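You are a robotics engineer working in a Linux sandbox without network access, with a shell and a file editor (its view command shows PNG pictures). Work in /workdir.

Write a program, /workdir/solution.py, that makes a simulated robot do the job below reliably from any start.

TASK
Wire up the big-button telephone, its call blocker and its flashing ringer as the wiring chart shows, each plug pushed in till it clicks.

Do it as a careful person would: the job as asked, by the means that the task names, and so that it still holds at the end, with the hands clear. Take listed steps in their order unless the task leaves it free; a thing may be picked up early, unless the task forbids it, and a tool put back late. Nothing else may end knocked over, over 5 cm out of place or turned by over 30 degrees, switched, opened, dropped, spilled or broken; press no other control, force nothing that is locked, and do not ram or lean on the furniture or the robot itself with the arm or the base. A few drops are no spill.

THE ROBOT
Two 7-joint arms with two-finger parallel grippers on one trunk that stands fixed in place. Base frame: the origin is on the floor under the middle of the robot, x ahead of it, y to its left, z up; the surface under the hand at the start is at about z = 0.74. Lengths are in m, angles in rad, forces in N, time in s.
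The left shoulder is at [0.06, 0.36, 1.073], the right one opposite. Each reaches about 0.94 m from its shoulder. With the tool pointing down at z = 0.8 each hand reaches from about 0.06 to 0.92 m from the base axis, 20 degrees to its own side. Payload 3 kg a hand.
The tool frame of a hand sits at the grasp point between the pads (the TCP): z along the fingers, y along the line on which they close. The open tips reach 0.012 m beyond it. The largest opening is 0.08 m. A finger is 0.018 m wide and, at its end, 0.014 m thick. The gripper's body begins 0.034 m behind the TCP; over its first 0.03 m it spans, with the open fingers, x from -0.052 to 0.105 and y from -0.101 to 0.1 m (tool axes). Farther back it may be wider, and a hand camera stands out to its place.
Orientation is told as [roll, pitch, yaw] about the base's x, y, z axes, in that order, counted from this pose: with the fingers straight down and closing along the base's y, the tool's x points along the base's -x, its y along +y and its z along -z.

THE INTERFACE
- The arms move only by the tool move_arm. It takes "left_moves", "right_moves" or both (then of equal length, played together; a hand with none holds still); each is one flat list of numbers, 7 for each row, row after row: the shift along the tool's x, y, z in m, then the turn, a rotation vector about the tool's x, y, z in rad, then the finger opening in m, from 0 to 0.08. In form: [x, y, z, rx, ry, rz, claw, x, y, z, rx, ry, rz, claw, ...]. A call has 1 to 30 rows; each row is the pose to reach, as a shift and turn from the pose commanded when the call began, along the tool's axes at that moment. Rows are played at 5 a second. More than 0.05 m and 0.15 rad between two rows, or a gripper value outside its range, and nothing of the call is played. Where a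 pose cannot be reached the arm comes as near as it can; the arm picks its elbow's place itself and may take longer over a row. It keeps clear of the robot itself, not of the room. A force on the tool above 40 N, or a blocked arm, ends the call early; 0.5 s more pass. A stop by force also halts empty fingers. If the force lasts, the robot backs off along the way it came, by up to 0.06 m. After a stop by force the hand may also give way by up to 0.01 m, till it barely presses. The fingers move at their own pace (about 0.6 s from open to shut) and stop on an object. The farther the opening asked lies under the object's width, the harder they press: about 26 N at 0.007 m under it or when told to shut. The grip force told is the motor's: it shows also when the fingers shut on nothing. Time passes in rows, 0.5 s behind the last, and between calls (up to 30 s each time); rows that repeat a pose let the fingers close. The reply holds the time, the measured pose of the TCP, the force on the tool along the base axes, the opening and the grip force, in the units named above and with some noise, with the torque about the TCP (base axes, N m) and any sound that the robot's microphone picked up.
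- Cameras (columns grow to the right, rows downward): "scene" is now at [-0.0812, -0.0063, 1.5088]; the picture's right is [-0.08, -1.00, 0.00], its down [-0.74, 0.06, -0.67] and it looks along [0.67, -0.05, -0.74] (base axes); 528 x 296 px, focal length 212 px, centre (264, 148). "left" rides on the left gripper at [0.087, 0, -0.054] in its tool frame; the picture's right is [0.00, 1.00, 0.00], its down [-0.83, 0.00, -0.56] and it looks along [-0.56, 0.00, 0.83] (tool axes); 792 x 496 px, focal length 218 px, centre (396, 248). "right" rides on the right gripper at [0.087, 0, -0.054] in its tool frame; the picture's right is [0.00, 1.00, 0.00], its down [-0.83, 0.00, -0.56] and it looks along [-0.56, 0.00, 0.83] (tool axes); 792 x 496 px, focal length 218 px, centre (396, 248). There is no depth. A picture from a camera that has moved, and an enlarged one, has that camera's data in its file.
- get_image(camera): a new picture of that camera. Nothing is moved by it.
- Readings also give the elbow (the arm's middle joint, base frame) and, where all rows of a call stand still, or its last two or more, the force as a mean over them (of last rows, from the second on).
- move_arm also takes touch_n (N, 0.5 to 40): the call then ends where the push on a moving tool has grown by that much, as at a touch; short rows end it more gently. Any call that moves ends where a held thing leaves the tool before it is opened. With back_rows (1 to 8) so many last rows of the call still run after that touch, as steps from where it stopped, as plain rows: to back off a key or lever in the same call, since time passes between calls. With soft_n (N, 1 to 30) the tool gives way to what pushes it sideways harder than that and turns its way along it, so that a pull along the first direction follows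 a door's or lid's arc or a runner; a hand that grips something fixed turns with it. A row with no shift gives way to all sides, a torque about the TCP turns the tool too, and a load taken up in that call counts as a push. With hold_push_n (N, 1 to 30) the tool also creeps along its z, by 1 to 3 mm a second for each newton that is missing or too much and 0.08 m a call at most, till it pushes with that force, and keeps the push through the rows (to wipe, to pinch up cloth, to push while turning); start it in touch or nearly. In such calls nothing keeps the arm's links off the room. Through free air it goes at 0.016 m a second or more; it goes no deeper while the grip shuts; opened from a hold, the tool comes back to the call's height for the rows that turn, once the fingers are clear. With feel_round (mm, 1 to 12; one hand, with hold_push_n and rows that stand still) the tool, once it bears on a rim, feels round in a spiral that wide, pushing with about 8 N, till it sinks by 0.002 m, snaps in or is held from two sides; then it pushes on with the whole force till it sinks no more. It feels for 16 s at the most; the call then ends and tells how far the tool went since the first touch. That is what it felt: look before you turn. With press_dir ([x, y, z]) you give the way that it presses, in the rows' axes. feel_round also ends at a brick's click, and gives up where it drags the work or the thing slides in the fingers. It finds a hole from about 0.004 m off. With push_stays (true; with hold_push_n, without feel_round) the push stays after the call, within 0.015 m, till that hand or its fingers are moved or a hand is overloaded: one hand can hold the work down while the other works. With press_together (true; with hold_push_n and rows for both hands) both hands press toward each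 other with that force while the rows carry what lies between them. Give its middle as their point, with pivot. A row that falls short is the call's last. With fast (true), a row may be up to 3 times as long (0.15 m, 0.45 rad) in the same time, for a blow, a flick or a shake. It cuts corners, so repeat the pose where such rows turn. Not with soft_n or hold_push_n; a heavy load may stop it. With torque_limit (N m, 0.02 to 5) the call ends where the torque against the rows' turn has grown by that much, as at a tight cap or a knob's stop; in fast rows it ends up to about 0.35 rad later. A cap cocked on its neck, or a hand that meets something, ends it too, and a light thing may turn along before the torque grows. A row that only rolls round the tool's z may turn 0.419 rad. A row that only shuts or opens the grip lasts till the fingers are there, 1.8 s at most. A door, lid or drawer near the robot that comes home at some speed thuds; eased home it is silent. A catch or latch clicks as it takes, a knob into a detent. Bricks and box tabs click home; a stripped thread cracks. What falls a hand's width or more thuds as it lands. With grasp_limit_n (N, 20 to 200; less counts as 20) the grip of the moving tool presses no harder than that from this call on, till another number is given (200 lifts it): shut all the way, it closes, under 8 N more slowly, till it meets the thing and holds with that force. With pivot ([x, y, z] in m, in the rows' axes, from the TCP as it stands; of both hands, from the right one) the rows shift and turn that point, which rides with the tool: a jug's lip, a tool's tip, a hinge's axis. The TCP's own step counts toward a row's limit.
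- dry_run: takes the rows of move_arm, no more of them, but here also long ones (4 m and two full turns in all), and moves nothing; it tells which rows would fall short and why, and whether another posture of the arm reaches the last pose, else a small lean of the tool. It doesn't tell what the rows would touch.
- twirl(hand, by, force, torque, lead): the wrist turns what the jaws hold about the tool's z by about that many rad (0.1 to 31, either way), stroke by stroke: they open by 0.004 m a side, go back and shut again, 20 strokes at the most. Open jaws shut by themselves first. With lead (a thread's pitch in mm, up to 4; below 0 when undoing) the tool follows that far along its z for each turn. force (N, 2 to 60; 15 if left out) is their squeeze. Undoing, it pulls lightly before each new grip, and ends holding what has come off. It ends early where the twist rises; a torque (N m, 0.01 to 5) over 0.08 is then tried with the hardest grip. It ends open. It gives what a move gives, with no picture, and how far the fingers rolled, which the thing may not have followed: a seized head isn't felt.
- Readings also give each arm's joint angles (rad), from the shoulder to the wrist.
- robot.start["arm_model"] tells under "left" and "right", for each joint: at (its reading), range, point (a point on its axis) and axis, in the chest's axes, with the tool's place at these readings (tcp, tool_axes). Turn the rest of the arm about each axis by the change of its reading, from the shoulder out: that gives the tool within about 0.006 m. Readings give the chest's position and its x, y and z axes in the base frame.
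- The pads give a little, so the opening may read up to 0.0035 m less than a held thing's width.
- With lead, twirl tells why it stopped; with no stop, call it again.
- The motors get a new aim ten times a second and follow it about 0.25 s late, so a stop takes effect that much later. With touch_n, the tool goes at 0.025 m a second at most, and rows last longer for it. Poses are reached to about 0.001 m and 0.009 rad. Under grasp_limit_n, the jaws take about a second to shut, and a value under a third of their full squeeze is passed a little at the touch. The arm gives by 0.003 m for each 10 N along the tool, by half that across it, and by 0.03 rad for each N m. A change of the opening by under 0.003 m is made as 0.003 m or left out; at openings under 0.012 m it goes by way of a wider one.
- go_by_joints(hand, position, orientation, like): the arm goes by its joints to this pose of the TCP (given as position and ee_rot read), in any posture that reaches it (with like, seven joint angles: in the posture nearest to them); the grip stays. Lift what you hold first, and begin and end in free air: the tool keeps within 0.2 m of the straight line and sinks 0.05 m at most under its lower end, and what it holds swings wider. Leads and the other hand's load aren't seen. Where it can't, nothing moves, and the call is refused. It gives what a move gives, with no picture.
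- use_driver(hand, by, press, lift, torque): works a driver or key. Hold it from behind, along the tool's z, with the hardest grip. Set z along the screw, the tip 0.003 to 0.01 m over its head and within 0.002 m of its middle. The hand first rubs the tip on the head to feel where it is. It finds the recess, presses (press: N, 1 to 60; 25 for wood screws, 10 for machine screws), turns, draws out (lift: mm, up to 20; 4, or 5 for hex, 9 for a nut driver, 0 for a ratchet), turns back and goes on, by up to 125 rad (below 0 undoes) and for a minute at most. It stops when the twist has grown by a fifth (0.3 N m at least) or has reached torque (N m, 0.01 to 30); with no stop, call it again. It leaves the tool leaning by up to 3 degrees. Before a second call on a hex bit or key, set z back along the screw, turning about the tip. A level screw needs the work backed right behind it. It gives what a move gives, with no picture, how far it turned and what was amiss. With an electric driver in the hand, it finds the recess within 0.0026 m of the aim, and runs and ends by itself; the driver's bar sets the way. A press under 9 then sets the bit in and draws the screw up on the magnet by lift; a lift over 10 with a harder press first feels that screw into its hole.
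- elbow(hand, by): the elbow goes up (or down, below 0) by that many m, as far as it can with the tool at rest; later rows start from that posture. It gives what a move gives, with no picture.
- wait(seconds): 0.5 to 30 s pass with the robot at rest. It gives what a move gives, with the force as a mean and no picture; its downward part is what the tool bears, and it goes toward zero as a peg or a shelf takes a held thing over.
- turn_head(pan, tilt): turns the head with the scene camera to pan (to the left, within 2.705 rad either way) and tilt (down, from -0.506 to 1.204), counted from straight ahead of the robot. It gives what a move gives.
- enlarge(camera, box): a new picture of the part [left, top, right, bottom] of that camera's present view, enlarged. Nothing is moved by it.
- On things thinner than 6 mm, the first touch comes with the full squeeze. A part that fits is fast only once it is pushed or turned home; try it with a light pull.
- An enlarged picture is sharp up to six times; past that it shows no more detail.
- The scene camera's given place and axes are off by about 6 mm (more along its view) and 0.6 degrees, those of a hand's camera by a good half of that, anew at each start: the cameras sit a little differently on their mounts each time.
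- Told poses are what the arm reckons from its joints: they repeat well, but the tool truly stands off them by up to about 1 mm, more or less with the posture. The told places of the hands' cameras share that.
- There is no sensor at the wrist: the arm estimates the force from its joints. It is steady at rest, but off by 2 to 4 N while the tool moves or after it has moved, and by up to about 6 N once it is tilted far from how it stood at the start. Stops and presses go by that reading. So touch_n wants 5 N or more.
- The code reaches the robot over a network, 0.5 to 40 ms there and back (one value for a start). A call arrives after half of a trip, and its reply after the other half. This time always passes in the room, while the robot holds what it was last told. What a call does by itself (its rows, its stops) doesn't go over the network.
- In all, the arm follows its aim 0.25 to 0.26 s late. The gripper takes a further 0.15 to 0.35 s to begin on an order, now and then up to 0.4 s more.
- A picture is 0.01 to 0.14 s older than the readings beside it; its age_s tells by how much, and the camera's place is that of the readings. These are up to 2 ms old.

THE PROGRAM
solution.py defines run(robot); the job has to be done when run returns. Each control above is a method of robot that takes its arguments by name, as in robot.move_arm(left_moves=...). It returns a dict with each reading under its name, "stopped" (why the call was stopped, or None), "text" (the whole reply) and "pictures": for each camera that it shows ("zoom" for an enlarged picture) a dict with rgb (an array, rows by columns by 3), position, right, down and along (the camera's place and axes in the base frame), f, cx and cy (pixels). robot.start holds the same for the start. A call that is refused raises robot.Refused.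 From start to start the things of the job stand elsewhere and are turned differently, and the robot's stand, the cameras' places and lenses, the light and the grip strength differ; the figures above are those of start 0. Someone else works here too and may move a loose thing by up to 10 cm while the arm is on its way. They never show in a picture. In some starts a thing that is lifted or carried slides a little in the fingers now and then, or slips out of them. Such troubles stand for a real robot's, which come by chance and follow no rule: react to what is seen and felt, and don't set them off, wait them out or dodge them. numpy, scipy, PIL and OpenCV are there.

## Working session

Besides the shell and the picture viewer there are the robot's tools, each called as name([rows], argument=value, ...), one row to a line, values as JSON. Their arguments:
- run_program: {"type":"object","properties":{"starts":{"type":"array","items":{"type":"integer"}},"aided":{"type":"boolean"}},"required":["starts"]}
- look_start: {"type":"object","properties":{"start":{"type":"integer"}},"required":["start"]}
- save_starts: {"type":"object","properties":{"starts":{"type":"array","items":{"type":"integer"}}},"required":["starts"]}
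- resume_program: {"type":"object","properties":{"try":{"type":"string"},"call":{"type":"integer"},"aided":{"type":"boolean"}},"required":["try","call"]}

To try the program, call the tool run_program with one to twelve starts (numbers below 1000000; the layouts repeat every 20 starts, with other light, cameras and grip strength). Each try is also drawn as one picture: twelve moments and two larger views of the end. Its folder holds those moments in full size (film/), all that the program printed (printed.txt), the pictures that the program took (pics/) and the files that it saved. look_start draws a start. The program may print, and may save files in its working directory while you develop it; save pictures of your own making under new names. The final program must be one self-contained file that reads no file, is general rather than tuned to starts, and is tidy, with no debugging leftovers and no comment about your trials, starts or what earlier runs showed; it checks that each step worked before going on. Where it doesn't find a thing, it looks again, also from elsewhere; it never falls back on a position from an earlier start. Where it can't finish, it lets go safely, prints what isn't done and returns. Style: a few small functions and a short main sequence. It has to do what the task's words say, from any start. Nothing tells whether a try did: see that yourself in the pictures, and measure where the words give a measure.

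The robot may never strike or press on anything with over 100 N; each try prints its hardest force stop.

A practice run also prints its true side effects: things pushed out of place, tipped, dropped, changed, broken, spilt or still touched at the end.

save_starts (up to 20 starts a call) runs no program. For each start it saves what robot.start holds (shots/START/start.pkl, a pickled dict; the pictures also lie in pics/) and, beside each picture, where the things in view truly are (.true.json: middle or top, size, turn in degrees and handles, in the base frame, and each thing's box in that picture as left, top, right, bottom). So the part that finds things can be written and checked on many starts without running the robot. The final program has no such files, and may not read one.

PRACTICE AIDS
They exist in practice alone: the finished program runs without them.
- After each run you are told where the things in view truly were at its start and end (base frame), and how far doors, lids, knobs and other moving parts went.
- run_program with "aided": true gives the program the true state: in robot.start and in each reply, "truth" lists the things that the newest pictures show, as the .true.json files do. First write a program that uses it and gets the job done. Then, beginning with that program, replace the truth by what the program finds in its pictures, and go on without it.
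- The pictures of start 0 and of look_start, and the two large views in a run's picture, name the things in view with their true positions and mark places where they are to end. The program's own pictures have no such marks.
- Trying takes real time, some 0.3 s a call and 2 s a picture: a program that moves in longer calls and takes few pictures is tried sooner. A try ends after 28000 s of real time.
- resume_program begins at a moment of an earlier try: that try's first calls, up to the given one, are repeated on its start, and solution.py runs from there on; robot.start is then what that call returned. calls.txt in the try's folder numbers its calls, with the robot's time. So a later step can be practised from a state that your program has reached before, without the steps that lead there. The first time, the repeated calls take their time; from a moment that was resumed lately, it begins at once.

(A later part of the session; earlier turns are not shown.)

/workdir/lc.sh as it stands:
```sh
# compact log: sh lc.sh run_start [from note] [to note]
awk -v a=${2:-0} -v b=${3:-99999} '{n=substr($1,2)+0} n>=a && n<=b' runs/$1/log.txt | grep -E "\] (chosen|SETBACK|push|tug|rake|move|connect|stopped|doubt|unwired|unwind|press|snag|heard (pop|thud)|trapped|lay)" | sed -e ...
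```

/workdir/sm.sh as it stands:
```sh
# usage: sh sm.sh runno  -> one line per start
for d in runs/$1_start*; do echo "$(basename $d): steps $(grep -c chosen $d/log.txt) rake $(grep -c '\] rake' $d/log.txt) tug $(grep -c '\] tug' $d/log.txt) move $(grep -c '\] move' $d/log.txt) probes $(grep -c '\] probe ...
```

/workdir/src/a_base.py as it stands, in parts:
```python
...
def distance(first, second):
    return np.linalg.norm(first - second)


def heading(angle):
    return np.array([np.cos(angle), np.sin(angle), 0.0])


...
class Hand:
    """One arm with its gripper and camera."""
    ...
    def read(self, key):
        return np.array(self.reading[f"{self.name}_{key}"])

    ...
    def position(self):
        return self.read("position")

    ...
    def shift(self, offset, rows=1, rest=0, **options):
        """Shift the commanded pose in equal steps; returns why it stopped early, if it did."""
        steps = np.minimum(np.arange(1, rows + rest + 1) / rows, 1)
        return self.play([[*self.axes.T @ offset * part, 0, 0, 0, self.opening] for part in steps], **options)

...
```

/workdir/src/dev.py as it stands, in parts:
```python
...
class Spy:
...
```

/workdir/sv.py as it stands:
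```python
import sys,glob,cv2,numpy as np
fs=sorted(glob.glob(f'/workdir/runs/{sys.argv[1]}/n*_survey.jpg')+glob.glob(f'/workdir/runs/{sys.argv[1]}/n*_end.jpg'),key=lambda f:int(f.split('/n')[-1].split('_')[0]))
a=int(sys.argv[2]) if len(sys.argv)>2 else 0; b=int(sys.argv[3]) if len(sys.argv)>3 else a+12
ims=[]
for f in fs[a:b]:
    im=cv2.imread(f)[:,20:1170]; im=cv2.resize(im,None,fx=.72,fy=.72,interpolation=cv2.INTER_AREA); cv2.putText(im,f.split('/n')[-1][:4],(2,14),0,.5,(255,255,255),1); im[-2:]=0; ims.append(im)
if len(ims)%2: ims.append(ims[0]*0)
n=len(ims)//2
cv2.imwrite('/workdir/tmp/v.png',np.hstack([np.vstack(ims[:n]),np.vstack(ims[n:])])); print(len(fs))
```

View /workdir/tmp/v.png

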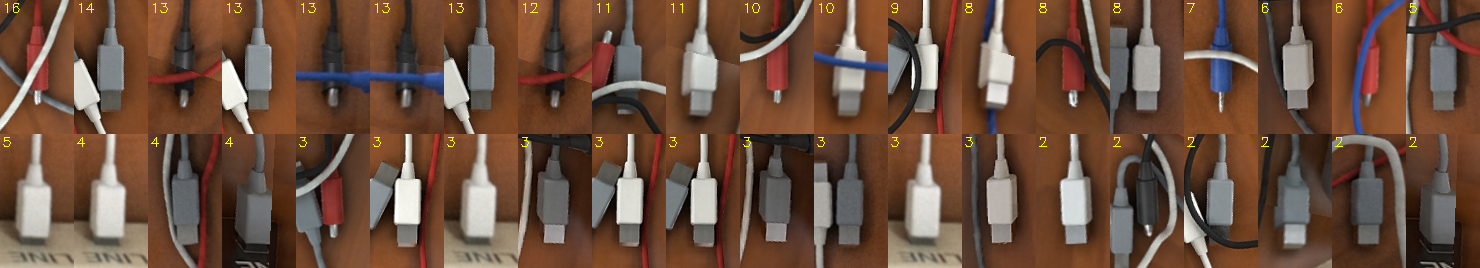

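run_program(starts=[0,2,3,4,9,11,13,16])

```text
start 0: the program ran to its end; ended at 1367 s after 905 calls; force stops 0; side effects: none; picture: runs/020_start0/film.png
truly, at the start (base frame, m): grey telephone lead middle [0.569, 0.105, 0.743]; grey lead plug middle [0.603, 0.254, 0.746], turned -13.0 degrees; grey lead plug middle [0.533, -0.043, 0.746], turned 167.0 degrees; white telephone lead middle [0.474, -0.033, 0.743]; white lead plug middle [0.468, 0.223, 0.746], turned -6.0 degrees; white lead plug middle [0.467, -0.289, 0.746], turned 180.0 degrees; blue telephone lead middle [0.486, -0.252, 0.743]; blue lead plug middle [0.493, -0.083, 0.746], turned -2.0 degrees; blue lead plug middle [0.48, -0.42, 0.746], turned 178.0 degrees; black telephone lead middle [0.569, -0.119, 0.743]; black lead plug middle [0.576, 0.038, 0.746], turned -3.0 degrees; black lead plug middle [0.562, -0.275, 0.746], turned 177.0 degrees; red telephone lead middle [0.462, 0.01, 0.744]; red lead plug middle [0.517, 0.309, 0.746], turned -2.0 degrees; red lead plug middle [0.404, -0.29, 0.746], turned 169.0 degrees; big-button telephone handset middle [0.714, -0.301, 0.815], turned -92.0 degrees
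truly, at the end (base frame, m): grey telephone lead middle [0.542, 0.219, 0.761]; grey lead plug middle [0.625, 0.272, 0.77], turned -92.0 degrees; grey lead plug middle [0.621, 0.169, 0.77], turned -92.0 degrees; white telephone lead middle [0.517, -0.044, 0.753]; white lead plug middle [0.62, 0.122, 0.77], turned -91.0 degrees; white lead plug middle [0.611, -0.192, 0.77], turned -92.0 degrees; blue telephone lead middle [0.519, -0.352, 0.756]; blue lead plug middle [0.608, -0.282, 0.77], turned -92.0 degrees; blue lead plug middle [0.603, -0.419, 0.77], turned -92.0 degrees; black telephone lead middle [0.533, 0.024, 0.757]; black lead plug middle [0.616, 0.077, 0.77], turned -92.0 degrees; black lead plug middle [0.614, -0.019, 0.771], turned -92.0 degrees; red telephone lead middle [0.495, -0.262, 0.751]; red lead plug middle [0.611, -0.066, 0.77], turned -92.0 degrees; red lead plug middle [0.599, -0.475, 0.77], turned -93.0 degrees; big-button telephone handset middle [0.715, -0.301, 0.815], turned -92.0 degrees
Not done: 0

start 2: the program ran to its end; ended at 1701 s after 1149 calls; force stops 0; side effects: none; picture: runs/020_start2/film.png
truly, at the start (base frame, m): grey telephone lead middle [0.653, 0.407, 0.743]; grey lead plug middle [0.666, 0.56, 0.746], turned -5.0 degrees; grey lead plug middle [0.638, 0.255, 0.746], turned 173.0 degrees; white telephone lead middle [0.614, 0.006, 0.743]; white lead plug middle [0.589, 0.263, 0.746], turned 5.0 degrees; white lead plug middle [0.638, -0.251, 0.746], turned -175.0 degrees; blue telephone lead middle [0.696, -0.059, 0.743]; blue lead plug middle [0.668, 0.107, 0.746], turned 9.0 degrees; blue lead plug middle [0.723, -0.225, 0.746], turned -171.0 degrees; black telephone lead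 middle [0.576, 0.167, 0.747]; black lead plug middle [0.682, 0.28, 0.746], turned -38.0 degrees; black lead plug middle [0.473, 0.073, 0.705], turned 137.0 degrees; red telephone lead middle [0.574, 0.245, 0.743]; red lead plug middle [0.558, 0.551, 0.746], turned 3.0 degrees; red lead plug middle [0.591, -0.061, 0.746], turned -177.0 degrees
truly, at the end (base frame, m): grey telephone lead middle [0.624, 0.472, 0.76]; grey lead plug middle [0.7, 0.536, 0.77], turned -84.0 degrees; grey lead plug middle [0.709, 0.433, 0.77], turned -85.0 degrees; white telephone lead middle [0.58, 0.232, 0.747]; white lead plug middle [0.714, 0.387, 0.77], turned -84.0 degrees; white lead plug middle [0.623, 0.004, 0.746], turned -157.0 degrees; blue telephone lead middle [0.675, -0.1, 0.756]; blue lead plug middle [0.756, -0.025, 0.77], turned -87.0 degrees; blue lead plug middle [0.768, -0.152, 0.77], turned -84.0 degrees; black telephone lead middle [0.665, 0.323, 0.759]; black lead plug middle [0.726, 0.247, 0.77], turned -86.0 degrees; black lead plug middle [0.717, 0.341, 0.77], turned -84.0 degrees; red telephone lead middle [0.628, -0.011, 0.751]; red lead plug middle [0.73, 0.199, 0.769], turned -88.0 degrees; red lead plug middle [0.77, -0.208, 0.77], turned -84.0 degrees; big-button telephone handset middle [0.866, -0.03, 0.815], turned -85.0 degrees
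Not done: 1

start 3: the program ran to its end; ended at 1163 s after 789 calls; force stops 1, the hardest at 40 N; side effects: none; picture: runs/020_start3/film.png
truly, at the start (base frame, m): grey telephone lead middle [0.624, 0.117, 0.743]; grey lead plug middle [0.615, 0.27, 0.746], turned 3.0 degrees; grey lead plug middle [0.631, -0.036, 0.746], turned -177.0 degrees; white telephone lead middle [0.663, -0.158, 0.744]; white lead plug middle [0.693, 0.095, 0.746], turned 3.0 degrees; white lead plug middle [0.646, -0.411, 0.75], turned -175.0 degrees; blue telephone lead middle [0.638, -0.349, 0.743]; blue lead plug middle [0.609, -0.183, 0.746], turned 10.0 degrees; blue lead plug middle [0.665, -0.515, 0.746], turned -172.0 degrees; black telephone lead middle [0.685, -0.196, 0.773]; black lead plug middle [0.655, -0.058, 0.746], turned -4.0 degrees; black lead plug middle [0.791, -0.284, 0.804], turned -112.0 degrees; red telephone lead middle [0.571, -0.038, 0.743]; red lead plug middle [0.564, 0.268, 0.746], turned 1.0 degrees; red lead plug middle [0.578, -0.344, 0.746], turned -179.0 degrees; big-button telephone handset middle [0.791, -0.321, 0.815], turned -104.0 degrees
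truly, at the end (base frame, m): grey telephone lead middle [0.685, 0.214, 0.76]; grey lead plug middle [0.772, 0.262, 0.77], turned -97.0 degrees; grey lead plug middle [0.76, 0.158, 0.77], turned -96.0 degrees; white telephone lead middle [0.632, -0.043, 0.752]; white lead plug middle [0.756, 0.112, 0.77], turned -96.0 degrees; white lead plug middle [0.721, -0.217, 0.77], turned -96.0 degrees; blue telephone lead middle [0.616, -0.365, 0.755]; blue lead plug middle [0.71, -0.306, 0.77], turned -97.0 degrees; blue lead plug middle [0.698, -0.427, 0.77], turned -96.0 degrees; black telephone lead middle [0.661, 0.022, 0.758]; black lead plug middle [0.748, 0.067, 0.77], turned -96.0 degrees; black lead plug middle [0.738, -0.028, 0.77], turned -96.0 degrees; red telephone lead middle [0.589, -0.269, 0.751]; red lead plug middle [0.734, -0.075, 0.77], turned -96.0 degrees; red lead plug middle [0.689, -0.482, 0.77], turned -97.0 degrees; big-button telephone handset middle [0.816, -0.333, 0.815], turned -96.0 degrees
Not done: 0

start 4: the program ran to its end; ended at 1739 s after 1114 calls; force stops 0; side effects: none; picture: runs/020_start4/film.png
truly, at the start (base frame, m): grey telephone lead middle [0.628, 0.294, 0.743]; grey lead plug middle [0.614, 0.447, 0.746], turned 5.0 degrees; grey lead plug middle [0.64, 0.142, 0.746], turned -175.0 degrees; white telephone lead middle [0.595, 0.042, 0.743]; white lead plug middle [0.596, 0.3, 0.746], turned 1.0 degrees; white lead plug middle [0.593, -0.215, 0.746], turned 180.0 degrees; blue telephone lead middle [0.632, -0.188, 0.744]; blue lead plug middle [0.675, -0.025, 0.746], turned -20.0 degrees; blue lead plug middle [0.62, -0.354, 0.746], turned -176.0 degrees; black telephone lead middle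 [0.587, -0.073, 0.747]; black lead plug middle [0.455, -0.02, 0.72], turned 81.0 degrees; black lead plug middle [0.68, -0.188, 0.746], turned -165.0 degrees; red telephone lead middle [0.599, -0.027, 0.744]; red lead plug middle [0.541, 0.272, 0.746], turned 12.0 degrees; red lead plug middle [0.676, -0.318, 0.746], turned -160.0 degrees; wiring chart middle [0.982, 0.251, 0.873], turned -91.0 degrees
truly, at the end (base frame, m): grey telephone lead middle [0.582, 0.355, 0.755]; grey lead plug middle [0.702, 0.406, 0.77], turned -87.0 degrees; grey lead plug middle [0.548, 0.231, 0.747], turned -175.0 degrees; white telephone lead middle [0.608, 0.088, 0.752]; white lead plug middle [0.71, 0.256, 0.77], turned -85.0 degrees; white lead plug middle [0.729, -0.054, 0.77], turned -87.0 degrees; blue telephone lead middle [0.65, -0.218, 0.758]; blue lead plug middle [0.73, -0.144, 0.769], turned 94.0 degrees; blue lead plug middle [0.742, -0.285, 0.77], turned 94.0 degrees; black telephone lead middle [0.654, 0.19, 0.761]; black lead plug middle [0.71, 0.211, 0.77], turned -87.0 degrees; black lead plug middle [0.716, 0.116, 0.77], turned 85.0 degrees; red telephone lead middle [0.605, -0.103, 0.749]; red lead plug middle [0.533, 0.193, 0.746], turned 13.0 degrees; red lead plug middle [0.743, -0.34, 0.77], turned -87.0 degrees; big-button telephone handset middle [0.843, -0.153, 0.815], turned -87.0 degrees
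Not done: 2

start 9: the program ran to its end; ended at 1339 s after 909 calls; force stops 0; side effects: none; picture: runs/020_start9/film.png
truly, at the start (base frame, m): grey telephone lead middle [0.682, 0.25, 0.743]; grey lead plug middle [0.657, 0.401, 0.746], turned 9.0 degrees; grey lead plug middle [0.706, 0.099, 0.746], turned -171.0 degrees; white telephone lead middle [0.686, 0.025, 0.743]; white lead plug middle [0.663, 0.281, 0.746], turned 7.0 degrees; white lead plug middle [0.711, -0.23, 0.746], turned -169.0 degrees; blue telephone lead middle [0.68, -0.173, 0.743]; blue lead plug middle [0.631, -0.012, 0.746], turned 16.0 degrees; blue lead plug middle [0.728, -0.335, 0.746], turned -165.0 degrees; black telephone lead middle [0.561, -0.054, 0.744]; black lead plug middle [0.458, -0.012, 0.669], turned 159.0 degrees; black lead plug middle [0.701, -0.112, 0.747], turned -137.0 degrees; red telephone lead middle [0.537, 0.058, 0.743]; red lead plug middle [0.493, 0.361, 0.746], turned 8.0 degrees; red lead plug middle [0.583, -0.245, 0.746], turned -172.0 degrees; big-button telephone handset middle [0.829, -0.125, 0.815], turned -83.0 degrees
truly, at the end (base frame, m): grey telephone lead middle [0.62, 0.372, 0.756]; grey lead plug middle [0.696, 0.435, 0.77], turned -85.0 degrees; grey lead plug middle [0.705, 0.331, 0.77], turned -85.0 degrees; white telephone lead middle [0.673, 0.077, 0.755]; white lead plug middle [0.709, 0.284, 0.77], turned -83.0 degrees; white lead plug middle [0.735, -0.023, 0.77], turned -85.0 degrees; blue telephone lead middle [0.689, -0.149, 0.759]; blue lead plug middle [0.742, -0.112, 0.77], turned -86.0 degrees; blue lead plug middle [0.756, -0.254, 0.77], turned -87.0 degrees; black telephone lead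 middle [0.662, 0.224, 0.765]; black lead plug middle [0.711, 0.239, 0.769], turned -85.0 degrees; black lead plug middle [0.718, 0.145, 0.77], turned -83.0 degrees; red telephone lead middle [0.619, -0.122, 0.751]; red lead plug middle [0.723, 0.096, 0.77], turned -85.0 degrees; red lead plug middle [0.759, -0.311, 0.77], turned -85.0 degrees; big-button telephone handset middle [0.848, -0.12, 0.815], turned -86.0 degrees
Not done: 0

start 11: the program ran to its end; ended at 1341 s after 904 calls; force stops 0; side effects: none; picture: runs/020_start11/film.png
truly, at the start (base frame, m): grey telephone lead middle [0.62, 0.225, 0.743]; grey lead plug middle [0.595, 0.376, 0.746], turned 6.0 degrees; grey lead plug middle [0.653, 0.075, 0.746], turned -168.0 degrees; white telephone lead middle [0.569, 0.014, 0.743]; white lead plug middle [0.495, 0.261, 0.746], turned 12.0 degrees; white lead plug middle [0.651, -0.231, 0.746], turned -164.0 degrees; blue telephone lead middle [0.56, -0.165, 0.743]; blue lead plug middle [0.534, 0.001, 0.746], turned 14.0 degrees; blue lead plug middle [0.566, -0.333, 0.746], turned 179.0 degrees; black telephone lead middle [0.632, 0.021, 0.743]; black lead plug middle [0.633, 0.177, 0.746], turned -4.0 degrees; black lead plug middle [0.638, -0.135, 0.746], turned -178.0 degrees; red telephone lead middle [0.563, -0.03, 0.744]; red lead plug middle [0.596, 0.272, 0.746], turned -6.0 degrees; red lead plug middle [0.526, -0.332, 0.746], turned 177.0 degrees; big-button telephone handset middle [0.773, -0.114, 0.815], turned -87.0 degrees
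truly, at the end (base frame, m): grey telephone lead middle [0.56, 0.39, 0.756]; grey lead plug middle [0.638, 0.45, 0.77], turned -88.0 degrees; grey lead plug middle [0.642, 0.346, 0.77], turned -88.0 degrees; white telephone lead middle [0.544, 0.129, 0.753]; white lead plug middle [0.645, 0.3, 0.77], turned -86.0 degrees; white lead plug middle [0.662, -0.015, 0.77], turned -87.0 degrees; blue telephone lead middle [0.583, -0.182, 0.756]; blue lead plug middle [0.667, -0.104, 0.77], turned -87.0 degrees; blue lead plug middle [0.672, -0.241, 0.77], turned -87.0 degrees; black telephone lead middle [0.564, 0.197, 0.761]; black lead plug middle [0.645, 0.254, 0.77], turned -88.0 degrees; black lead plug middle [0.65, 0.159, 0.77], turned -86.0 degrees; red telephone lead middle [0.579, -0.107, 0.753]; red lead plug middle [0.652, 0.111, 0.77], turned 94.0 degrees; red lead plug middle [0.673, -0.297, 0.77], turned -93.0 degrees; big-button telephone handset middle [0.774, -0.114, 0.815], turned -87.0 degrees
Not done: 0

start 13: the program ran to its end; ended at 1638 s after 1043 calls; force stops 2, the hardest at 50 N; side effects: none; picture: runs/020_start13/film.png
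truly, at the start (base frame, m): grey telephone lead middle [0.625, 0.203, 0.743]; grey lead plug middle [0.601, 0.354, 0.746], turned 9.0 degrees; grey lead plug middle [0.647, 0.052, 0.746], turned -171.0 degrees; white telephone lead middle [0.616, -0.144, 0.743]; white lead plug middle [0.603, 0.112, 0.746], turned 2.0 degrees; white lead plug middle [0.612, -0.399, 0.746], turned -174.0 degrees; blue telephone lead middle [0.688, -0.194, 0.743]; blue lead plug middle [0.692, -0.025, 0.746], turned -1.0 degrees; blue lead plug middle [0.684, -0.362, 0.746], turned 179.0 degrees; black telephone lead middle [0.725, -0.181, 0.743]; black lead plug middle [0.721, -0.025, 0.746], turned 1.0 degrees; black lead plug middle [0.728, -0.338, 0.746], turned -179.0 degrees; red telephone lead middle [0.582, -0.035, 0.743]; red lead plug middle [0.545, 0.268, 0.746], turned 8.0 degrees; red lead plug middle [0.644, -0.332, 0.746], turned -160.0 degrees; big-button telephone handset middle [0.853, -0.237, 0.815], turned -92.0 degrees
truly, at the end (base frame, m): grey telephone lead middle [0.677, 0.285, 0.76]; grey lead plug middle [0.759, 0.341, 0.77], turned -91.0 degrees; grey lead plug middle [0.757, 0.237, 0.77], turned -91.0 degrees; white telephone lead middle [0.644, 0.005, 0.752]; white lead plug middle [0.758, 0.19, 0.77], turned -90.0 degrees; white lead plug middle [0.714, -0.172, 0.77], turned -82.0 degrees; blue telephone lead middle [0.652, -0.328, 0.77]; blue lead plug middle [0.726, -0.262, 0.77], turned -82.0 degrees; blue lead plug middle [0.754, -0.352, 0.77], turned -90.0 degrees; black telephone lead middle [0.603, -0.04, 0.747]; black lead plug middle [0.593, 0.114, 0.746], turned 176.0 degrees; black lead plug middle [0.631, -0.191, 0.746], turned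 -4.0 degrees; red telephone lead middle [0.633, -0.201, 0.75]; red lead plug middle [0.754, 0.001, 0.77], turned -90.0 degrees; red lead plug middle [0.752, -0.407, 0.77], turned -90.0 degrees; big-button telephone handset middle [0.835, -0.262, 0.815], turned -82.0 degrees
Not done: 2

start 16: the program ran to its end; ended at 1086 s after 776 calls; force stops 16, the hardest at 68 N; side effects: tl handset was pushed out of place; tl blue lead is still touched; picture: runs/020_start16/film.png
truly, at the start (base frame, m): grey telephone lead middle [0.572, 0.232, 0.743]; grey lead plug middle [0.607, 0.381, 0.746], turned -13.0 degrees; grey lead plug middle [0.536, 0.084, 0.746], turned 167.0 degrees; white telephone lead middle [0.46, -0.069, 0.743]; white lead plug middle [0.465, 0.189, 0.746], turned -1.0 degrees; white lead plug middle [0.453, -0.327, 0.746], turned 179.0 degrees; blue telephone lead middle [0.537, -0.214, 0.743]; blue lead plug middle [0.516, -0.047, 0.746], turned 7.0 degrees; blue lead plug middle [0.558, -0.382, 0.746], turned -173.0 degrees; black telephone lead middle [0.591, 0.071, 0.743]; black lead plug middle [0.608, 0.226, 0.746], turned -7.0 degrees; black lead plug middle [0.573, -0.085, 0.746], turned 173.0 degrees; red telephone lead middle [0.437, 0.052, 0.743]; red lead plug middle [0.462, 0.357, 0.746], turned -5.0 degrees; red lead plug middle [0.413, -0.253, 0.746], turned 175.0 degrees; big-button telephone handset middle [0.692, -0.175, 0.815], turned -98.0 degrees
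truly, at the end (base frame, m): grey telephone lead middle [0.558, 0.352, 0.76]; grey lead plug middle [0.642, 0.403, 0.77], turned -95.0 degrees; grey lead plug middle [0.635, 0.299, 0.77], turned -95.0 degrees; white telephone lead middle [0.472, -0.021, 0.743]; white lead plug middle [0.483, 0.236, 0.746], turned 0.0 degrees; white lead plug middle [0.454, -0.278, 0.746], turned 177.0 degrees; blue telephone lead middle [0.555, -0.215, 0.861]; blue lead plug middle [0.551, -0.188, 0.838], turned -72.0 degrees; blue lead plug middle [0.587, -0.287, 0.771], turned -97.0 degrees; black telephone lead middle [0.538, 0.159, 0.758]; black lead plug middle [0.625, 0.207, 0.77], turned -95.0 degrees; black lead plug middle [0.618, 0.113, 0.77], turned -95.0 degrees; red telephone lead middle [0.437, 0.052, 0.743]; red lead plug middle [0.461, 0.357, 0.746], turned -4.0 degrees; big-button telephone middle [0.654, -0.142, 0.802], turned -89.0 degrees; big-button telephone handset middle [0.703, -0.201, 0.83], turned -89.0 degrees
Not done: 5
```

```bash
cd /workdir && sh sm.sh 020; sh lc.sh 020_start0; sh lc.sh 020_start2
```

```text
020_start0: steps 25 rake 3 tug 0 move 7 probes 15 setb 5 thud 0 stop 0  end 10
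020_start11: steps 26 rake 3 tug 3 move 6 probes 10 setb 4 thud 0 stop 0  end 10
020_start13: steps 34 rake 3 tug 8 move 11 probes 8 setb 12 thud 0 stop 2  end 8
020_start16: steps 20 rake 3 tug 4 move 1 probes 15 setb 23 thud 0 stop 16  end 5
020_start2: steps 34 rake 4 tug 9 move 8 probes 12 setb 11 thud 0 stop 0  end 9
020_start3: steps 20 rake 2 tug 0 move 5 probes 10 setb 3 thud 0 stop 3  end 10
020_start4: steps 34 rake 3 tug 12 move 7 probes 9 setb 9 thud 0 stop 0  end 8
020_start9: steps 25 rake 4 tug 2 move 5 probes 10 setb 6 thud 0 stop 0  end 10

[11c30] white* .059 .166 1.499 |move .522 [.059 .166] [.059 .214] .0 |unwind left [2.546 .457 -2.098 2.702 .572 .773
[18c57] grey .021 .030 1.324 |rake grey [.021 .016] .094 .001 False
[22c77] grey .02 .125 1.691 |connect left line terminal LINE .12 .007 |SETBACK something is in the way of the fingers
[32c103] grey .019 .125 1.673 |move .56 [.019 .125] [-.006 .178] -.5 |unwind left [1.34 -.503 -1.199 2.646 -.663 .81
[39c130] grey -.009 .178 1.412 |connect left line terminal LINE .12 .007 |push True False -.034 [-11.8 1.3 2.1]
[51c178] grey .226 .137 -1.415 |connect left call blocker LINE .12 .007 |SETBACK something is in the way of the fingers
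[61c204] grey .226 .137 -1.432 |move .668 [.226 .137] [.176 .142] .0
[67c230] grey .174 .140 -1.101 |connect left call blocker LINE .12 .007 |push True False -.035 [-8.2 -3.1 1.1]
[80c280] black .237 .052 1.569 |rake black [.237 .032] .08 -.000 True
[84c300] black .240 .096 1.813 |rake black [.240 .076] .038 -.000 False
[88c321] black .252 .126 2.092 |connect left call blocker 6 V .12 .007 |push True False -.035 [-16.3 2. 1.6] |unwind left [2.136 .595 -1.541 2.377 .791 .902
[101c370] black .435 .120 -1.258 |connect right power block 6 V .12 .007 |SETBACK something is in the way of the fingers
[111c396] black .434 .12 -1.258 |move .843 [.434 .12 ] [.409 .106 ] .0
[117c422] black .410 .106 -1.083 |connect right power block 6 V .12 .007 |push True False -.034 [-19.8 -2.3 -.3]
[129c475] blue .694 .133 -1.572 |connect right flashing ringer BELL .12 .007 |push True False -.036 [-12.3 .7 1.3]
[141c520] white* .56 .135 -1.450 |move .469 [.56 .135] [.535 .142] .0
[147c546] blue .447 .171 1.569 |connect right telephone BELL .3 .005 |SETBACK something is in the way of the fingers
[157c572] blue .447 .171 1.569 |move .559 [.447 .171] [.447 .124] .0
[163c598] blue .445 .124 1.446 |connect right telephone BELL .3 .005 |push True False -.035 [-14.4 .9 1. ] |unwind right [1.204 -.431 -1.056 2.688 -.569 .
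[176c646] white .535 .143 -1.398 |connect right telephone LINE .12 .007 |push True False -.034 [-1.8 0. 3.6]
[188c693] white .042 .218 1.813 |connect left call blocker PHONE .12 .007 |push True False -.034 [-11.8 -.6 4.7] |unwind left [-1.379 .126 1.894 2.496 -.192 .69
[201c742] red .565 .217 -1.712 |connect right flashing ringer 9 V .3 .005 |push True False -.036 [-14.1 -3.6 -2.4] |snag None [-.001 0. -.009] [.589 -.472 .855] [ |unwind right [-2.847 -.644 2.391 1.951 -2.138 
[219c808] red .207 .151 1.464 |connect right power block 9 V .12 .007 |SETBACK something is in the way of the fingers
[229c834] red .209 .152 1.464 |move .681 [.209 .152] [.234 .196] .0
[235c860] red .231 .194 1.638 |connect right power block 9 V .12 .007 |push True False -.037 [-7. -.8 .9] |unwind left [.932 .363 -.922 2.145 .333 1.009 

[11c30] black .253 .054 .794 |connect left power block 6 V .12 .007 |push True False -.037 [-14.1 1.3 .2]
[25c86] grey -.027 .041 1.388 |rake grey [-.027 .021] .09 .000 False
[29c106] grey -.029 .13 1.911 |tug 1.155 [.003 .118] [.030 .201] -.5
[35c132] grey -.009 .195 1.510 |connect left line terminal LINE .12 .007 |push True False -.034 [-14. -1.2 2.6]
[47c179] grey .222 .136 -1.439 |connect left call blocker LINE .12 .007 |SETBACK something is in the way of the fingers
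[57c205] grey .224 .136 -1.439 |move .816 [.224 .136] [.199 .106] .5
[63c231] grey .198 .104 -.968 |connect left call blocker LINE .12 .007 |push True False -.037 [-9.1 -.5 1.6]
[75c275] white* .263 .148 1.562 |move .534 [.263 .148] [.238 .196] .0
[81c301] black .306 .316 -3.111 |tug 5.148 [.303 .236] [.259 .179] 1.1
[87c328] black .316 .314 -2.918 |tug 4.385 [.295 .22 ] [.223 .19 ] 1.1
[93c354] black .306 .238 -2.032 |connect left call blocker 6 V .12 .007 |push True False -.046 [.6 .1 -.8] |unwind left [1.096 .119 -1.03 2.365 .162 .716 
[106c393] blue .757 .063 -1.491 |rake blue [.757 .043] .068 -.000 False
[110c414] blue .755 .124 -1.858 |tug 1.323 [.719 .113] [.694 .203] .5
[116c441] blue .732 .196 -1.352 |connect right flashing ringer BELL .3 .005 |push True False -.036 [-15.4 -2.4 2.1]
[128c488] blue .44 .106 1.178 |connect right telephone BELL .3 .005 |SETBACK telephone BELL was not found
[138c513] blue .44 .107 1.196 |move .670 [.44 .107] [.49 .124] .0
[144c540] blue .489 .127 1.073 |connect right telephone BELL .3 .005 |push True False -.013 [-26.7 -8.5 2. ]
[156c612] white .239 .194 1.684 |connect left call blocker PHONE .12 .007 |push True False -.035 [-8.8 1.2 5.2]
[168c658] white .586 .161 -1.509 |tug 3.865 [.386 .170] [.336 .223] .0
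[174c684] white .526 .173 -1.160 |tug 1.52 [.469 .199] [.444 .167] .0 |SETBACK something is in the way of the fingers
[181c705] white .528 .174 -1.125 |move .352 [.528 .174] [.503 .142] .0 |SETBACK something is in the way of the fingers
[188c725] white .527 .174 -1.125 |rake white [.527 .154] .03 .000 False
[192c745] white .534 .201 -1.369 |tug 1.634 [.476 .214] [.476 .173] .0 |SETBACK something is in the way of the fingers
[199c766] white .536 .200 -1.369 |move .416 [.536 .200] [.536 .16 ] .0 |SETBACK something is in the way of the fingers
[206c786] white .535 .200 -1.369 |lay the white plug cannot be drawn out |connect left telephone LINE .12 .007 |SETBACK something is in the way of the fingers
[217c812] white .534 .201 -1.369 |tug 1.634 [.464 .218] [.464 .177 ] .0
[223c838] white .536 .151 -1.229 |move .384 [.536 .151] [.511 .124 ] .0 |SETBACK something is in the way of the fingers
[230c858] white .536 .151 -1.247 |rake white [.536 .131] .03 -.000 False
[234c879] red .543 .192 -1.631 |tug 2.955 [.491 .189] [.541 .193] .0 |SETBACK something is in the way of the fingers
[241c900] red .542 .191 -1.631 |move .875 [.542 .191] [.592 .196] .0 |SETBACK something is in the way of the fingers |doubt telephone BELL .0
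[254c933] red -.065 .145 1.423 |connect left power block 9 V .12 .007 |push False True -.027 [-33.1 1.9 7.2] |push False False .000 [-22.1 .4 3.3] |press False False -.024 .011 |SETBACK the plug did not click into power bloc
[268c1033] red .608 .209 -.619 |connect right flashing ringer 9 V .3 .005 |push True False -.036 [-15.1 -2.8 3.3]
[280c1082] red .326 .070 .428 |connect left power block 9 V .12 .007 |push True False -.033 [-17.8 1.9 4. ]
[292c1134] white .546 .174 -1.387 |move .447 [.546 .174] [.521 .142] .0
```

```bash
cd /workdir && grep -h "\] excess" runs/020_*/log.txt | awk '{printf "%s ", $4}'; echo; grep -h "\] grip" runs/020_*/log.txt | awk '{printf "%s ", $4}'; echo; python3 - <<'E'
import glob,re,cv2,numpy as np
ims=[]
for d in sorted(glob.glob('/workdir/runs/020_start*')):
    L=open(d+'/log.txt').read().split('\n')
    for i,l in enumerate(L):
        if '] excess' in l:
            n=int(l[1:].split()[0]); f=glob.glob(d+'/n%03d_close.jpg'%(n-1))
            if f:
                im=cv2.imread(f[0])[:,:320]
                m=re.search(r'array\(\[\s*([-\d.]+)\s*,\s*([-\d.]+)',L[i-1]); y=int(float(m.group(2))*2000)
                im=cv2.copyMakeBorder(im,100,100,0,0,0)[y+10:y+190,70:250].copy()
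                cv2.putText(im,d.split('start')[1]+':%d '%n+l.split()[-1],(2,12),0,.4,(255,255,255),1); ims.append(im)
print(len(ims))
while len(ims)%9: ims.append(ims[0]*0)
cv2.imwrite('/workdir/tmp/v.png',np.vstack([np.hstack(ims[i:i+9]) for i in range(0,len(ims),9)]))
E
```

```text
0.0036 0.0036 0.0036 0.0035 0.0037 0.0069 0.0034 0.0035 0.0119 0.004 0.0117 0.0114 0.0038 0.0113 0.0035 0.0034 0.0033 0.0026 0.0041 0.0041 0.0117 0.004 0.0114 0.013 0.0115 0.0042 0.0117 0.0031 0.0035 0.0034 0.0092 0.0119 0.0118 0.0118 0.0033 0.0027 0.0031 0.0031 0.0036 0.0036 0.0033 
-0.0001 0.0034 -0.0002 0.0033 0.0014 0.0001 0.0037 -0.0 0.0002 0.0032 0.0034 0.0002 -0.0 0.0002 -0.0001 0.0034 0.0001 -0.0004 0.0063 0.0033 0.0034 0.0 -0.0003 0.0034 -0.0003 -0.0005 0.0035 -0.0004 -0.0003 -0.0002 -0.0002 -0.0003 -0.0006 -0.0005 -0.0001 0.0012 -0.0006 -0.0007 -0.0005 -0.0004 -0.0003 -0.0003 0.003 0.0037 0.003 -0.0003 -0.0005 0.0028 -0.0002 -0.0002 -0.0005 -0.0001 -0.0001 0.0032 -0.0005 -0.0003 -0.0003 -0.0004 0.0033 -0.0003 -0.0001 -0.0002 -0.0005 0.0002 0.0001 0.0001 0.0002 0.0 0.0007 0.0008 0.0003 0.0041 0.0006 0.0039 0.0003 0.0002 0.0003 -0.0005 -0.0007 0.0003 -0.0008 0.0002 0.0008 -0.0002 -0.0001 -0.0006 0.0001 0.0028 -0.0 -0.0002 0.0032 -0.0002 0.0034 -0.0 0.0002 -0.0001 -0.0001 -0.0001 0.0002 0.0032 0.0002 -0.0002 -0.0001 0.0034 -0.0004 -0.0004 -0.0004 -0.0004 -0.0005 -0.0003 -0.0004 -0.0003 -0.0007 -0.0005 -0.0005 -0.0006 0.003 -0.0003 -0.0005 0.0027 -0.0003 -0.0003 -0.0005 -0.0006 0.0027 -0.0005 -0.0005 0.0036 -0.0003 0.0036 -0.0003 0.0 0.0017 0.0035 -0.0002 0.0038 0.0002 -0.0003 0.0037 0.0029 0.0036 -0.0 -0.0002 
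41
```

View /workdir/tmp/v.png

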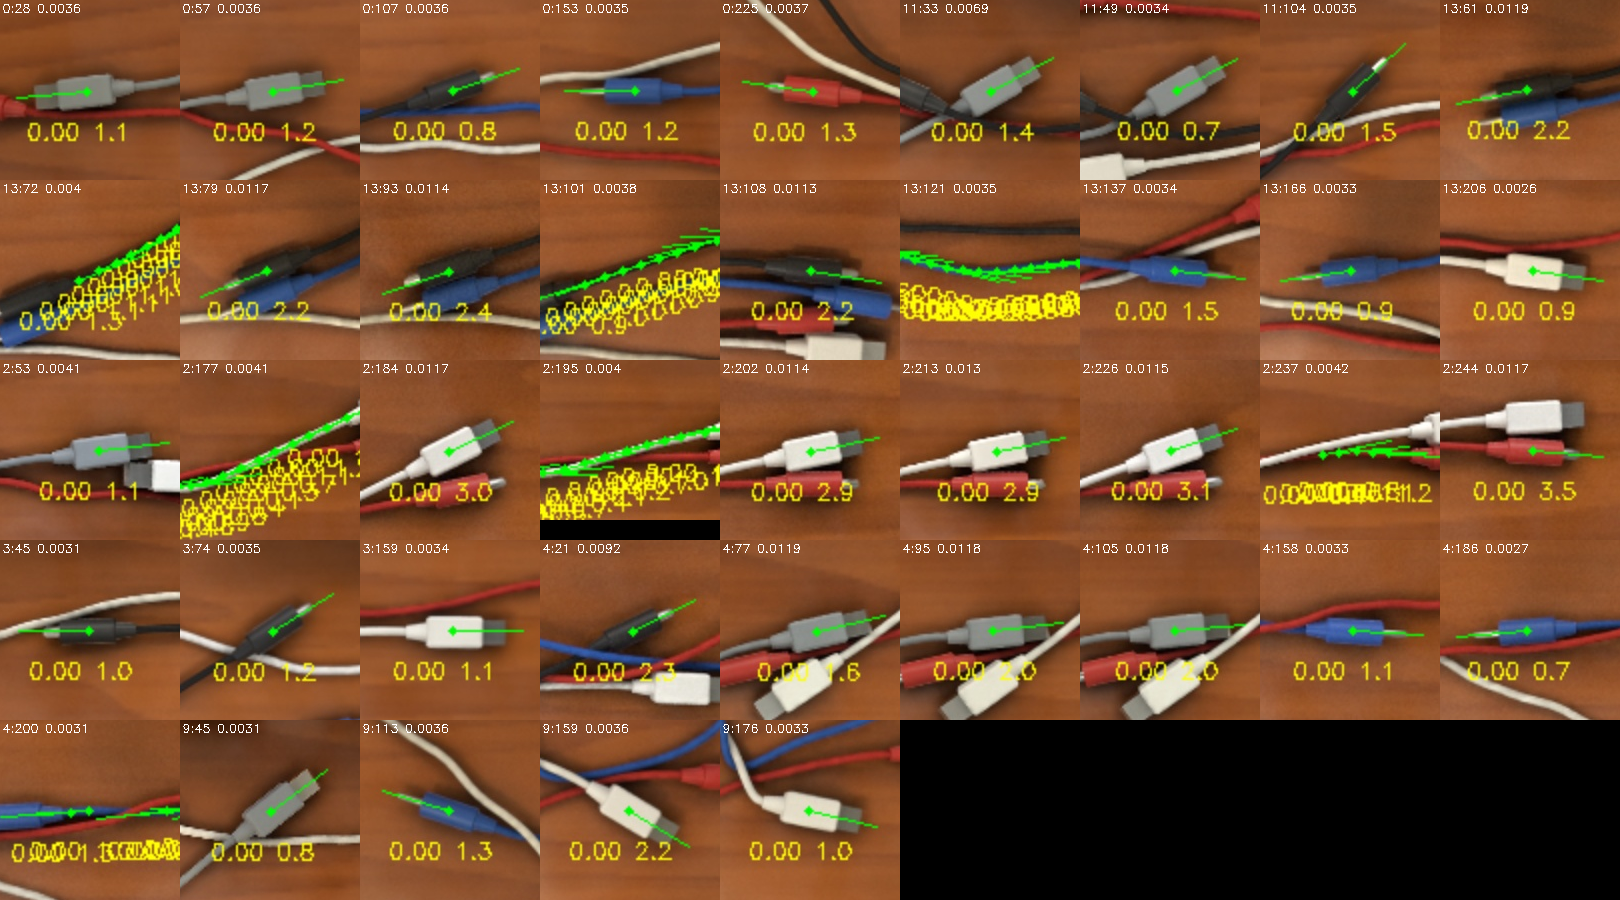

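```bash
cd /workdir && sh lc.sh 020_start16 | tail -n +9 | cut -c1-420 | head -12; python3 sv.py 020_start16 10 18
```

```text
[72c284] black .353 .090 -.546 |connect left power block 6 V .12 .007 |push True False -.035 [-11.2 2.3 4.1]
[84c331] blue .785 .034 -1.366 |rake blue [.785 .016] .094 .000 False |unwind right [.824 -.518 -.927 2.786 -.609 .78 |unwind left [.534 .464 -.827 1.995 .309 1.037 
[90c353] blue .788 .122 -1.873 |connect right flashing ringer BELL .3 .005 |push False True -.029 [-31.4 5.4 -3.7] |push False False .003 [-1.9 2.6 -1.4] |press False False -.025 .008 |SETBACK the plug did not click into flashing r |unwind right [-.866 -.63 1.164 2.712 .778 .88 
[109c457] blue .722 .030 -.529 |connect right flashing ringer BELL .3 .005 |push True False -.036 [-10. .9 .7]
[121c504] blue .447 .108 1.128 |connect right telephone BELL .3 .005 |push False True -.016 [-33.5 -2.3 5.7] |push False False .000 [-18.8 -.5 -.5] |press False False -.036 .011 |SETBACK the plug did not click into telephone 
[135c614] blue .555 .06 -.075 |snag stopped in row 2 ( [-.000 .000 .015] [.54 |SETBACK the right hand did not arrive
[140c631] blue .551 .06 -.092 |snag stopped in row 2 ( [-.000 -.001 .015] [.5 |SETBACK the right hand did not arrive
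[145c648] blue .557 .06 -.110 |tug 1.135 [.554 .094] [.554 .140] .0 |SETBACK the fingers did not close on the blue 
[152c671] blue .554 .06 -.110 |snag stopped in row 2 ( [-.000 -.000 .015] [.5 |SETBACK the right hand did not arrive
[157c688] blue .550 .06 -.092 |snag stopped in row 2 ( [.001 -.000 .015] [.54 |SETBACK the right hand did not arrive
[162c705] blue .557 .06 -.092 |tug 1.279 [.556 .108] [.556 .154] .0 |SETBACK the fingers did not close on the blue 
[169c728] blue .554 .06 -.092 |snag stopped in row 2 ( [.000 -0. .015] [.541  |SETBACK the right hand did not arrive
21
```

View /workdir/tmp/v.png

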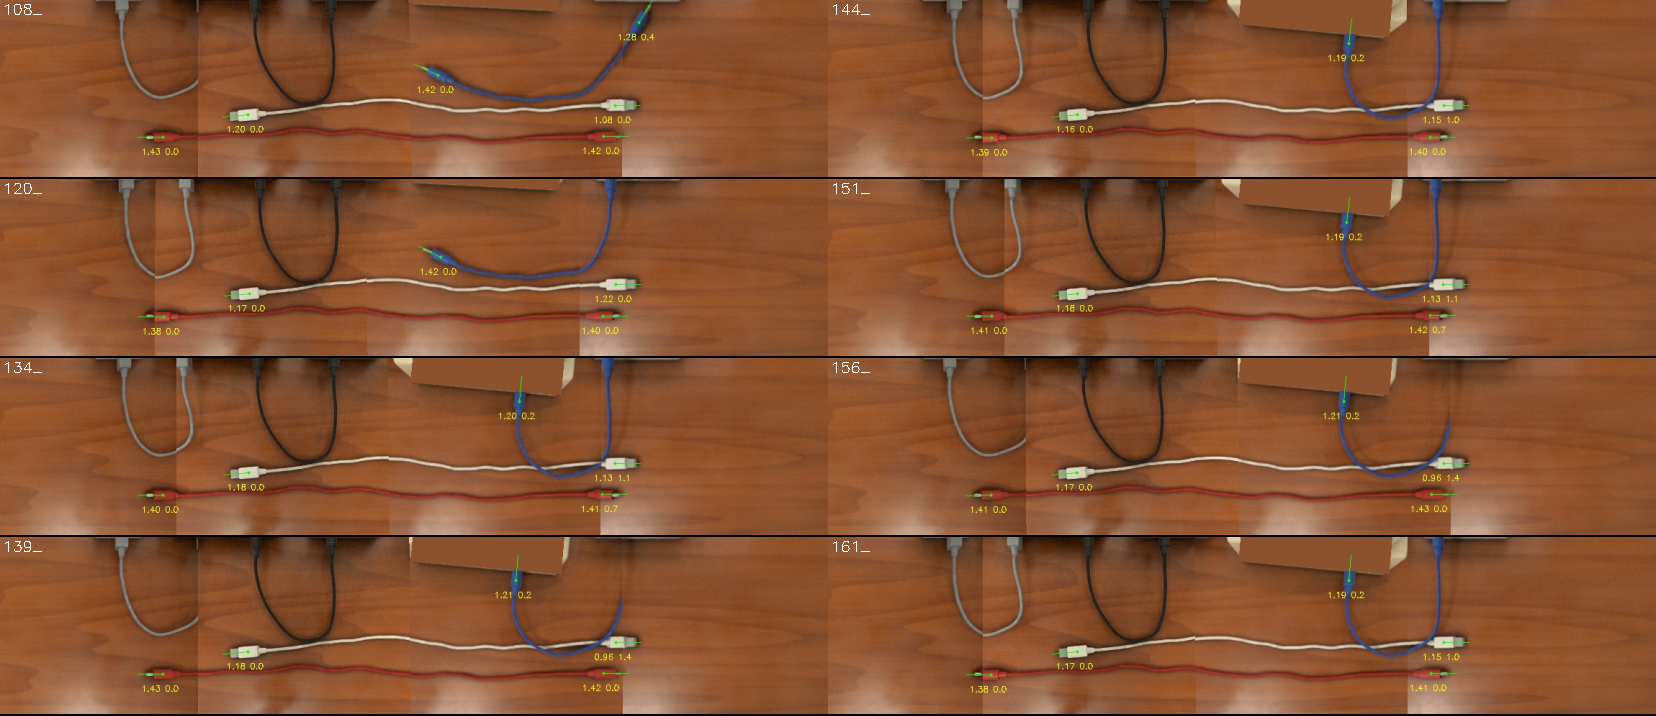

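```bash
cd /workdir && grep -h -B7 -A1 "\] press" runs/020_*/log.txt | grep -E "\] (grip|probe|push|press|heard|stopped)" | sed -e 's/  */ /g' | cut -c1-150; sed -n 1,3p runs/020_start16/calls.txt | cut -c1-300; grep -n "\] push False" runs/020_*/log.txt | cut -c1-60
```

```text
[97 c376] probe (0, 0) [ 0.0026 0.0172 -0.0021] [-1.1 2.6 -0.7]
[98 c380] probe (0, -2.2) [ 0.0008 0.015 -0.0041] [ 0.7 -0.8 -1.7]
[99 c384] probe (0, 2.2) [ 0.0024 0.0147 -0.0005] [ 0.1 0.9 -1. ]
[100 c388] probe (-2, 0) [-0.0002 0.0233 -0.0015] [ 0.9 1.8 -1.4]
[101 c392] probe (2, 0) [ 0.0037 0.0149 -0.0025] [-0.2 2.3 -1.4]
[102 c432] push False True -0.0297 [-31.4 5.4 -3.7]
[103 c437] push False False 0.0031 [-1.9 2.6 -1.4]
[104 c438] press False False -0.0259 0.0084
[127 c520] grip 0.0001 0.0 0.011 31.2 [0.4509 0.1099 0.0147]
[128 c527] probe (0, 0) [-0. 0.0048 -0.0004] [-0.1 1.8 -1.6]
[129 c561] push False True -0.0165 [-33.5 -2.3 5.7]
[130 c594] push False False 0.0008 [-18.8 -0.5 -0.5]
[131 c595] press False False -0.0368 0.0114
[260 c948] grip -0.0001 0.0 0.0112 25.9 [-0.0606 0.1472 0.013 ]
[261 c955] probe (0, 0) [ 0.0002 0.0071 -0.0007] [-0.2 0.3 -1.3]
[262 c981] push False True -0.0273 [-33.1 1.9 7.2]
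[263 c1013] push False False 0.0009 [-22.1 0.4 3.3]
[264 c1014] press False False -0.0241 0.0113
[130 c477] grip -0.0001 0.0 0.011 29.8 [0.48 0.1362 0.0148]
[131 c484] probe (0, 0) [ 0.0001 0.0036 -0.0005] [-1.2 -1.7 0.4]
[132 c523] stopped stopped in row 2 (right hand): the force on the tool passed its limit at 40 N (the readings are from after the stop); the commanded
[133 c523] push False True -0.0032 [ 1. -2.1 0.9]
[134 c533] stopped stopped in row 2 (right hand): the held thing left the tool; the commanded pose is now the measured one
[135 c533] push False True -0.0244 [-1.3 -3.9 2. ]
[136 c534] stopped stopped in row 1 (right hand): the held thing left the tool; the commanded pose is now the measured one
[137 c534] press False True -0.0241 0.0124
[214 c782] grip 0.0027 0.0 0.0109 35.3 [0.4369 0.1663 0.0173]
[215 c789] probe (0, 0) [-0.0003 0.0142 -0.0007] [ 1.4 -0.4 -0.9]
[216 c793] probe (0, -2.2) [ 0.001 0.0072 -0.004 ] [ 2.8 0.4 -3. ]
[217 c821] push False True -0.0237 [-33.1 -0.5 3.4]
[218 c839] push False True -0.0186 [-32.4 -0.2 6.6]
[219 c840] press False True -0.0102 0.0083
[252 c976] grip 0.0027 0.0 0.0143 34.8 [0.089 0.1731 0.016 ]
[253 c983] probe (0, 0) [0.0002 0.0093 0.0006] [-0.2 0.7 0. ]
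[254 c995] push False True -0.0424 [-32.2 1. 9.4]
[255 c1013] heard snap
[256 c1013] push True False -0.0038 [-14.6 0.3 -0.2]
[257 c1014] press True False -0.0043 0.0143
1 0.1 s enlarge
2 0.4 s enlarge
3 2.0 s move_arm
runs/020_start16/log.txt:102:[102 c432] push False True -0.0
runs/020_start16/log.txt:103:[103 c437] push False False 0.0
runs/020_start16/log.txt:129:[129 c561] push False True -0.0
runs/020_start16/log.txt:130:[130 c594] push False False 0.0
runs/020_start2/log.txt:262:[262 c981] push False True -0.02
runs/020_start2/log.txt:263:[263 c1013] push False False 0.0
runs/020_start3/log.txt:133:[133 c523] push False True -0.00
runs/020_start3/log.txt:135:[135 c533] push False True -0.02
runs/020_start4/log.txt:217:[217 c821] push False True -0.02
runs/020_start4/log.txt:218:[218 c839] push False True -0.01
runs/020_start4/log.txt:254:[254 c995] push False True -0.04
```

```bash
cd /workdir; cat dv.py
```

```text
import sys,json,pickle,glob
for _f in sorted(glob.glob('/workdir/src/[a-c]_*.py')): exec(open(_f).read())
from PIL import Image
np.set_printoptions(precision=4,suppress=True,linewidth=220)
def note(*a,**k): pass
def load(p): return pickle.load(open(glob.glob(p)[0],'rb'))
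def mkview(d):
    v=View.__new__(View); v.__dict__.update(d)
    if v.rgb.ndim<3: v.rgb=cv2.imdecode(v.rgb,1)
    return v
def mkrow(d): return Row(d['origin'],d['yaw'])
def save(im,p='/workdir/tmp/v.png'): Image.fromarray(np.clip(im,0,255).astype(np.uint8)).save(p)
def plugs_true(k):
    out=[]
    for t in json.load(open(f'/workdir/shots/{k%20}/pics/000_scene.true.json'))['things']+json.load(open(f'/workdir/shots/{k%20}/pics/000_left.true.json'))['things']+json.load(open(f'/workdir/shots/{k%20}/pics/000_right.true.json'))['things']:
        if t['name'].endswith('lead plug') and not any(np.allclose(t['centre'],o[1]) for o in out):
            out.append((t['name'].split()[0],np.array(t['centre']),np.radians(t['yaw']+90)))
    return out
```

```bash
cd /workdir && cat > tmp/x1.py <<'E'

def run(robot):
    robot = Spy(robot)
    hands=[Hand(robot,'left'),Hand(robot,'right')]
    hand=min(hands,key=lambda h:h.position[2]); hand.opening=0
    r,p,y=hand.read('ee_rot'); hand.yaw,hand.tilt=y,-p
    ahead=heading(y); p0=hand.position
    def true():
        robot.get_image(camera=hand.name)
        t=min((t for t in (robot.truth['things'] if isinstance(robot.truth,dict) else robot.truth) if t['name'].endswith('lead plug')),key=lambda t:distance(np.array(t['centre']),hand.position))
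        return (np.array(t['centre'])-p0)@ahead*1000
    def step(d,n,lim=30):
        out=[]
        for _ in range(n):
            hand.shift(d*ahead,rest=1); f=-hand.read('contact_force')@ahead; h=hand.reading.get('heard')
            out.append('%.1f/%.0f:%.0f%s'%((hand.position-p0)@ahead*1000,true(),f,' '+h if h else ''))
            if abs(f)>lim: break
        print(' '.join(out))
    step(.001,24); step(-.001,22); step(.001,22)
E
cat src/a_base.py src/b_map.py src/c_act.py src/dev.py tmp/x1.py > solution.py
```

```text
(no output)
```

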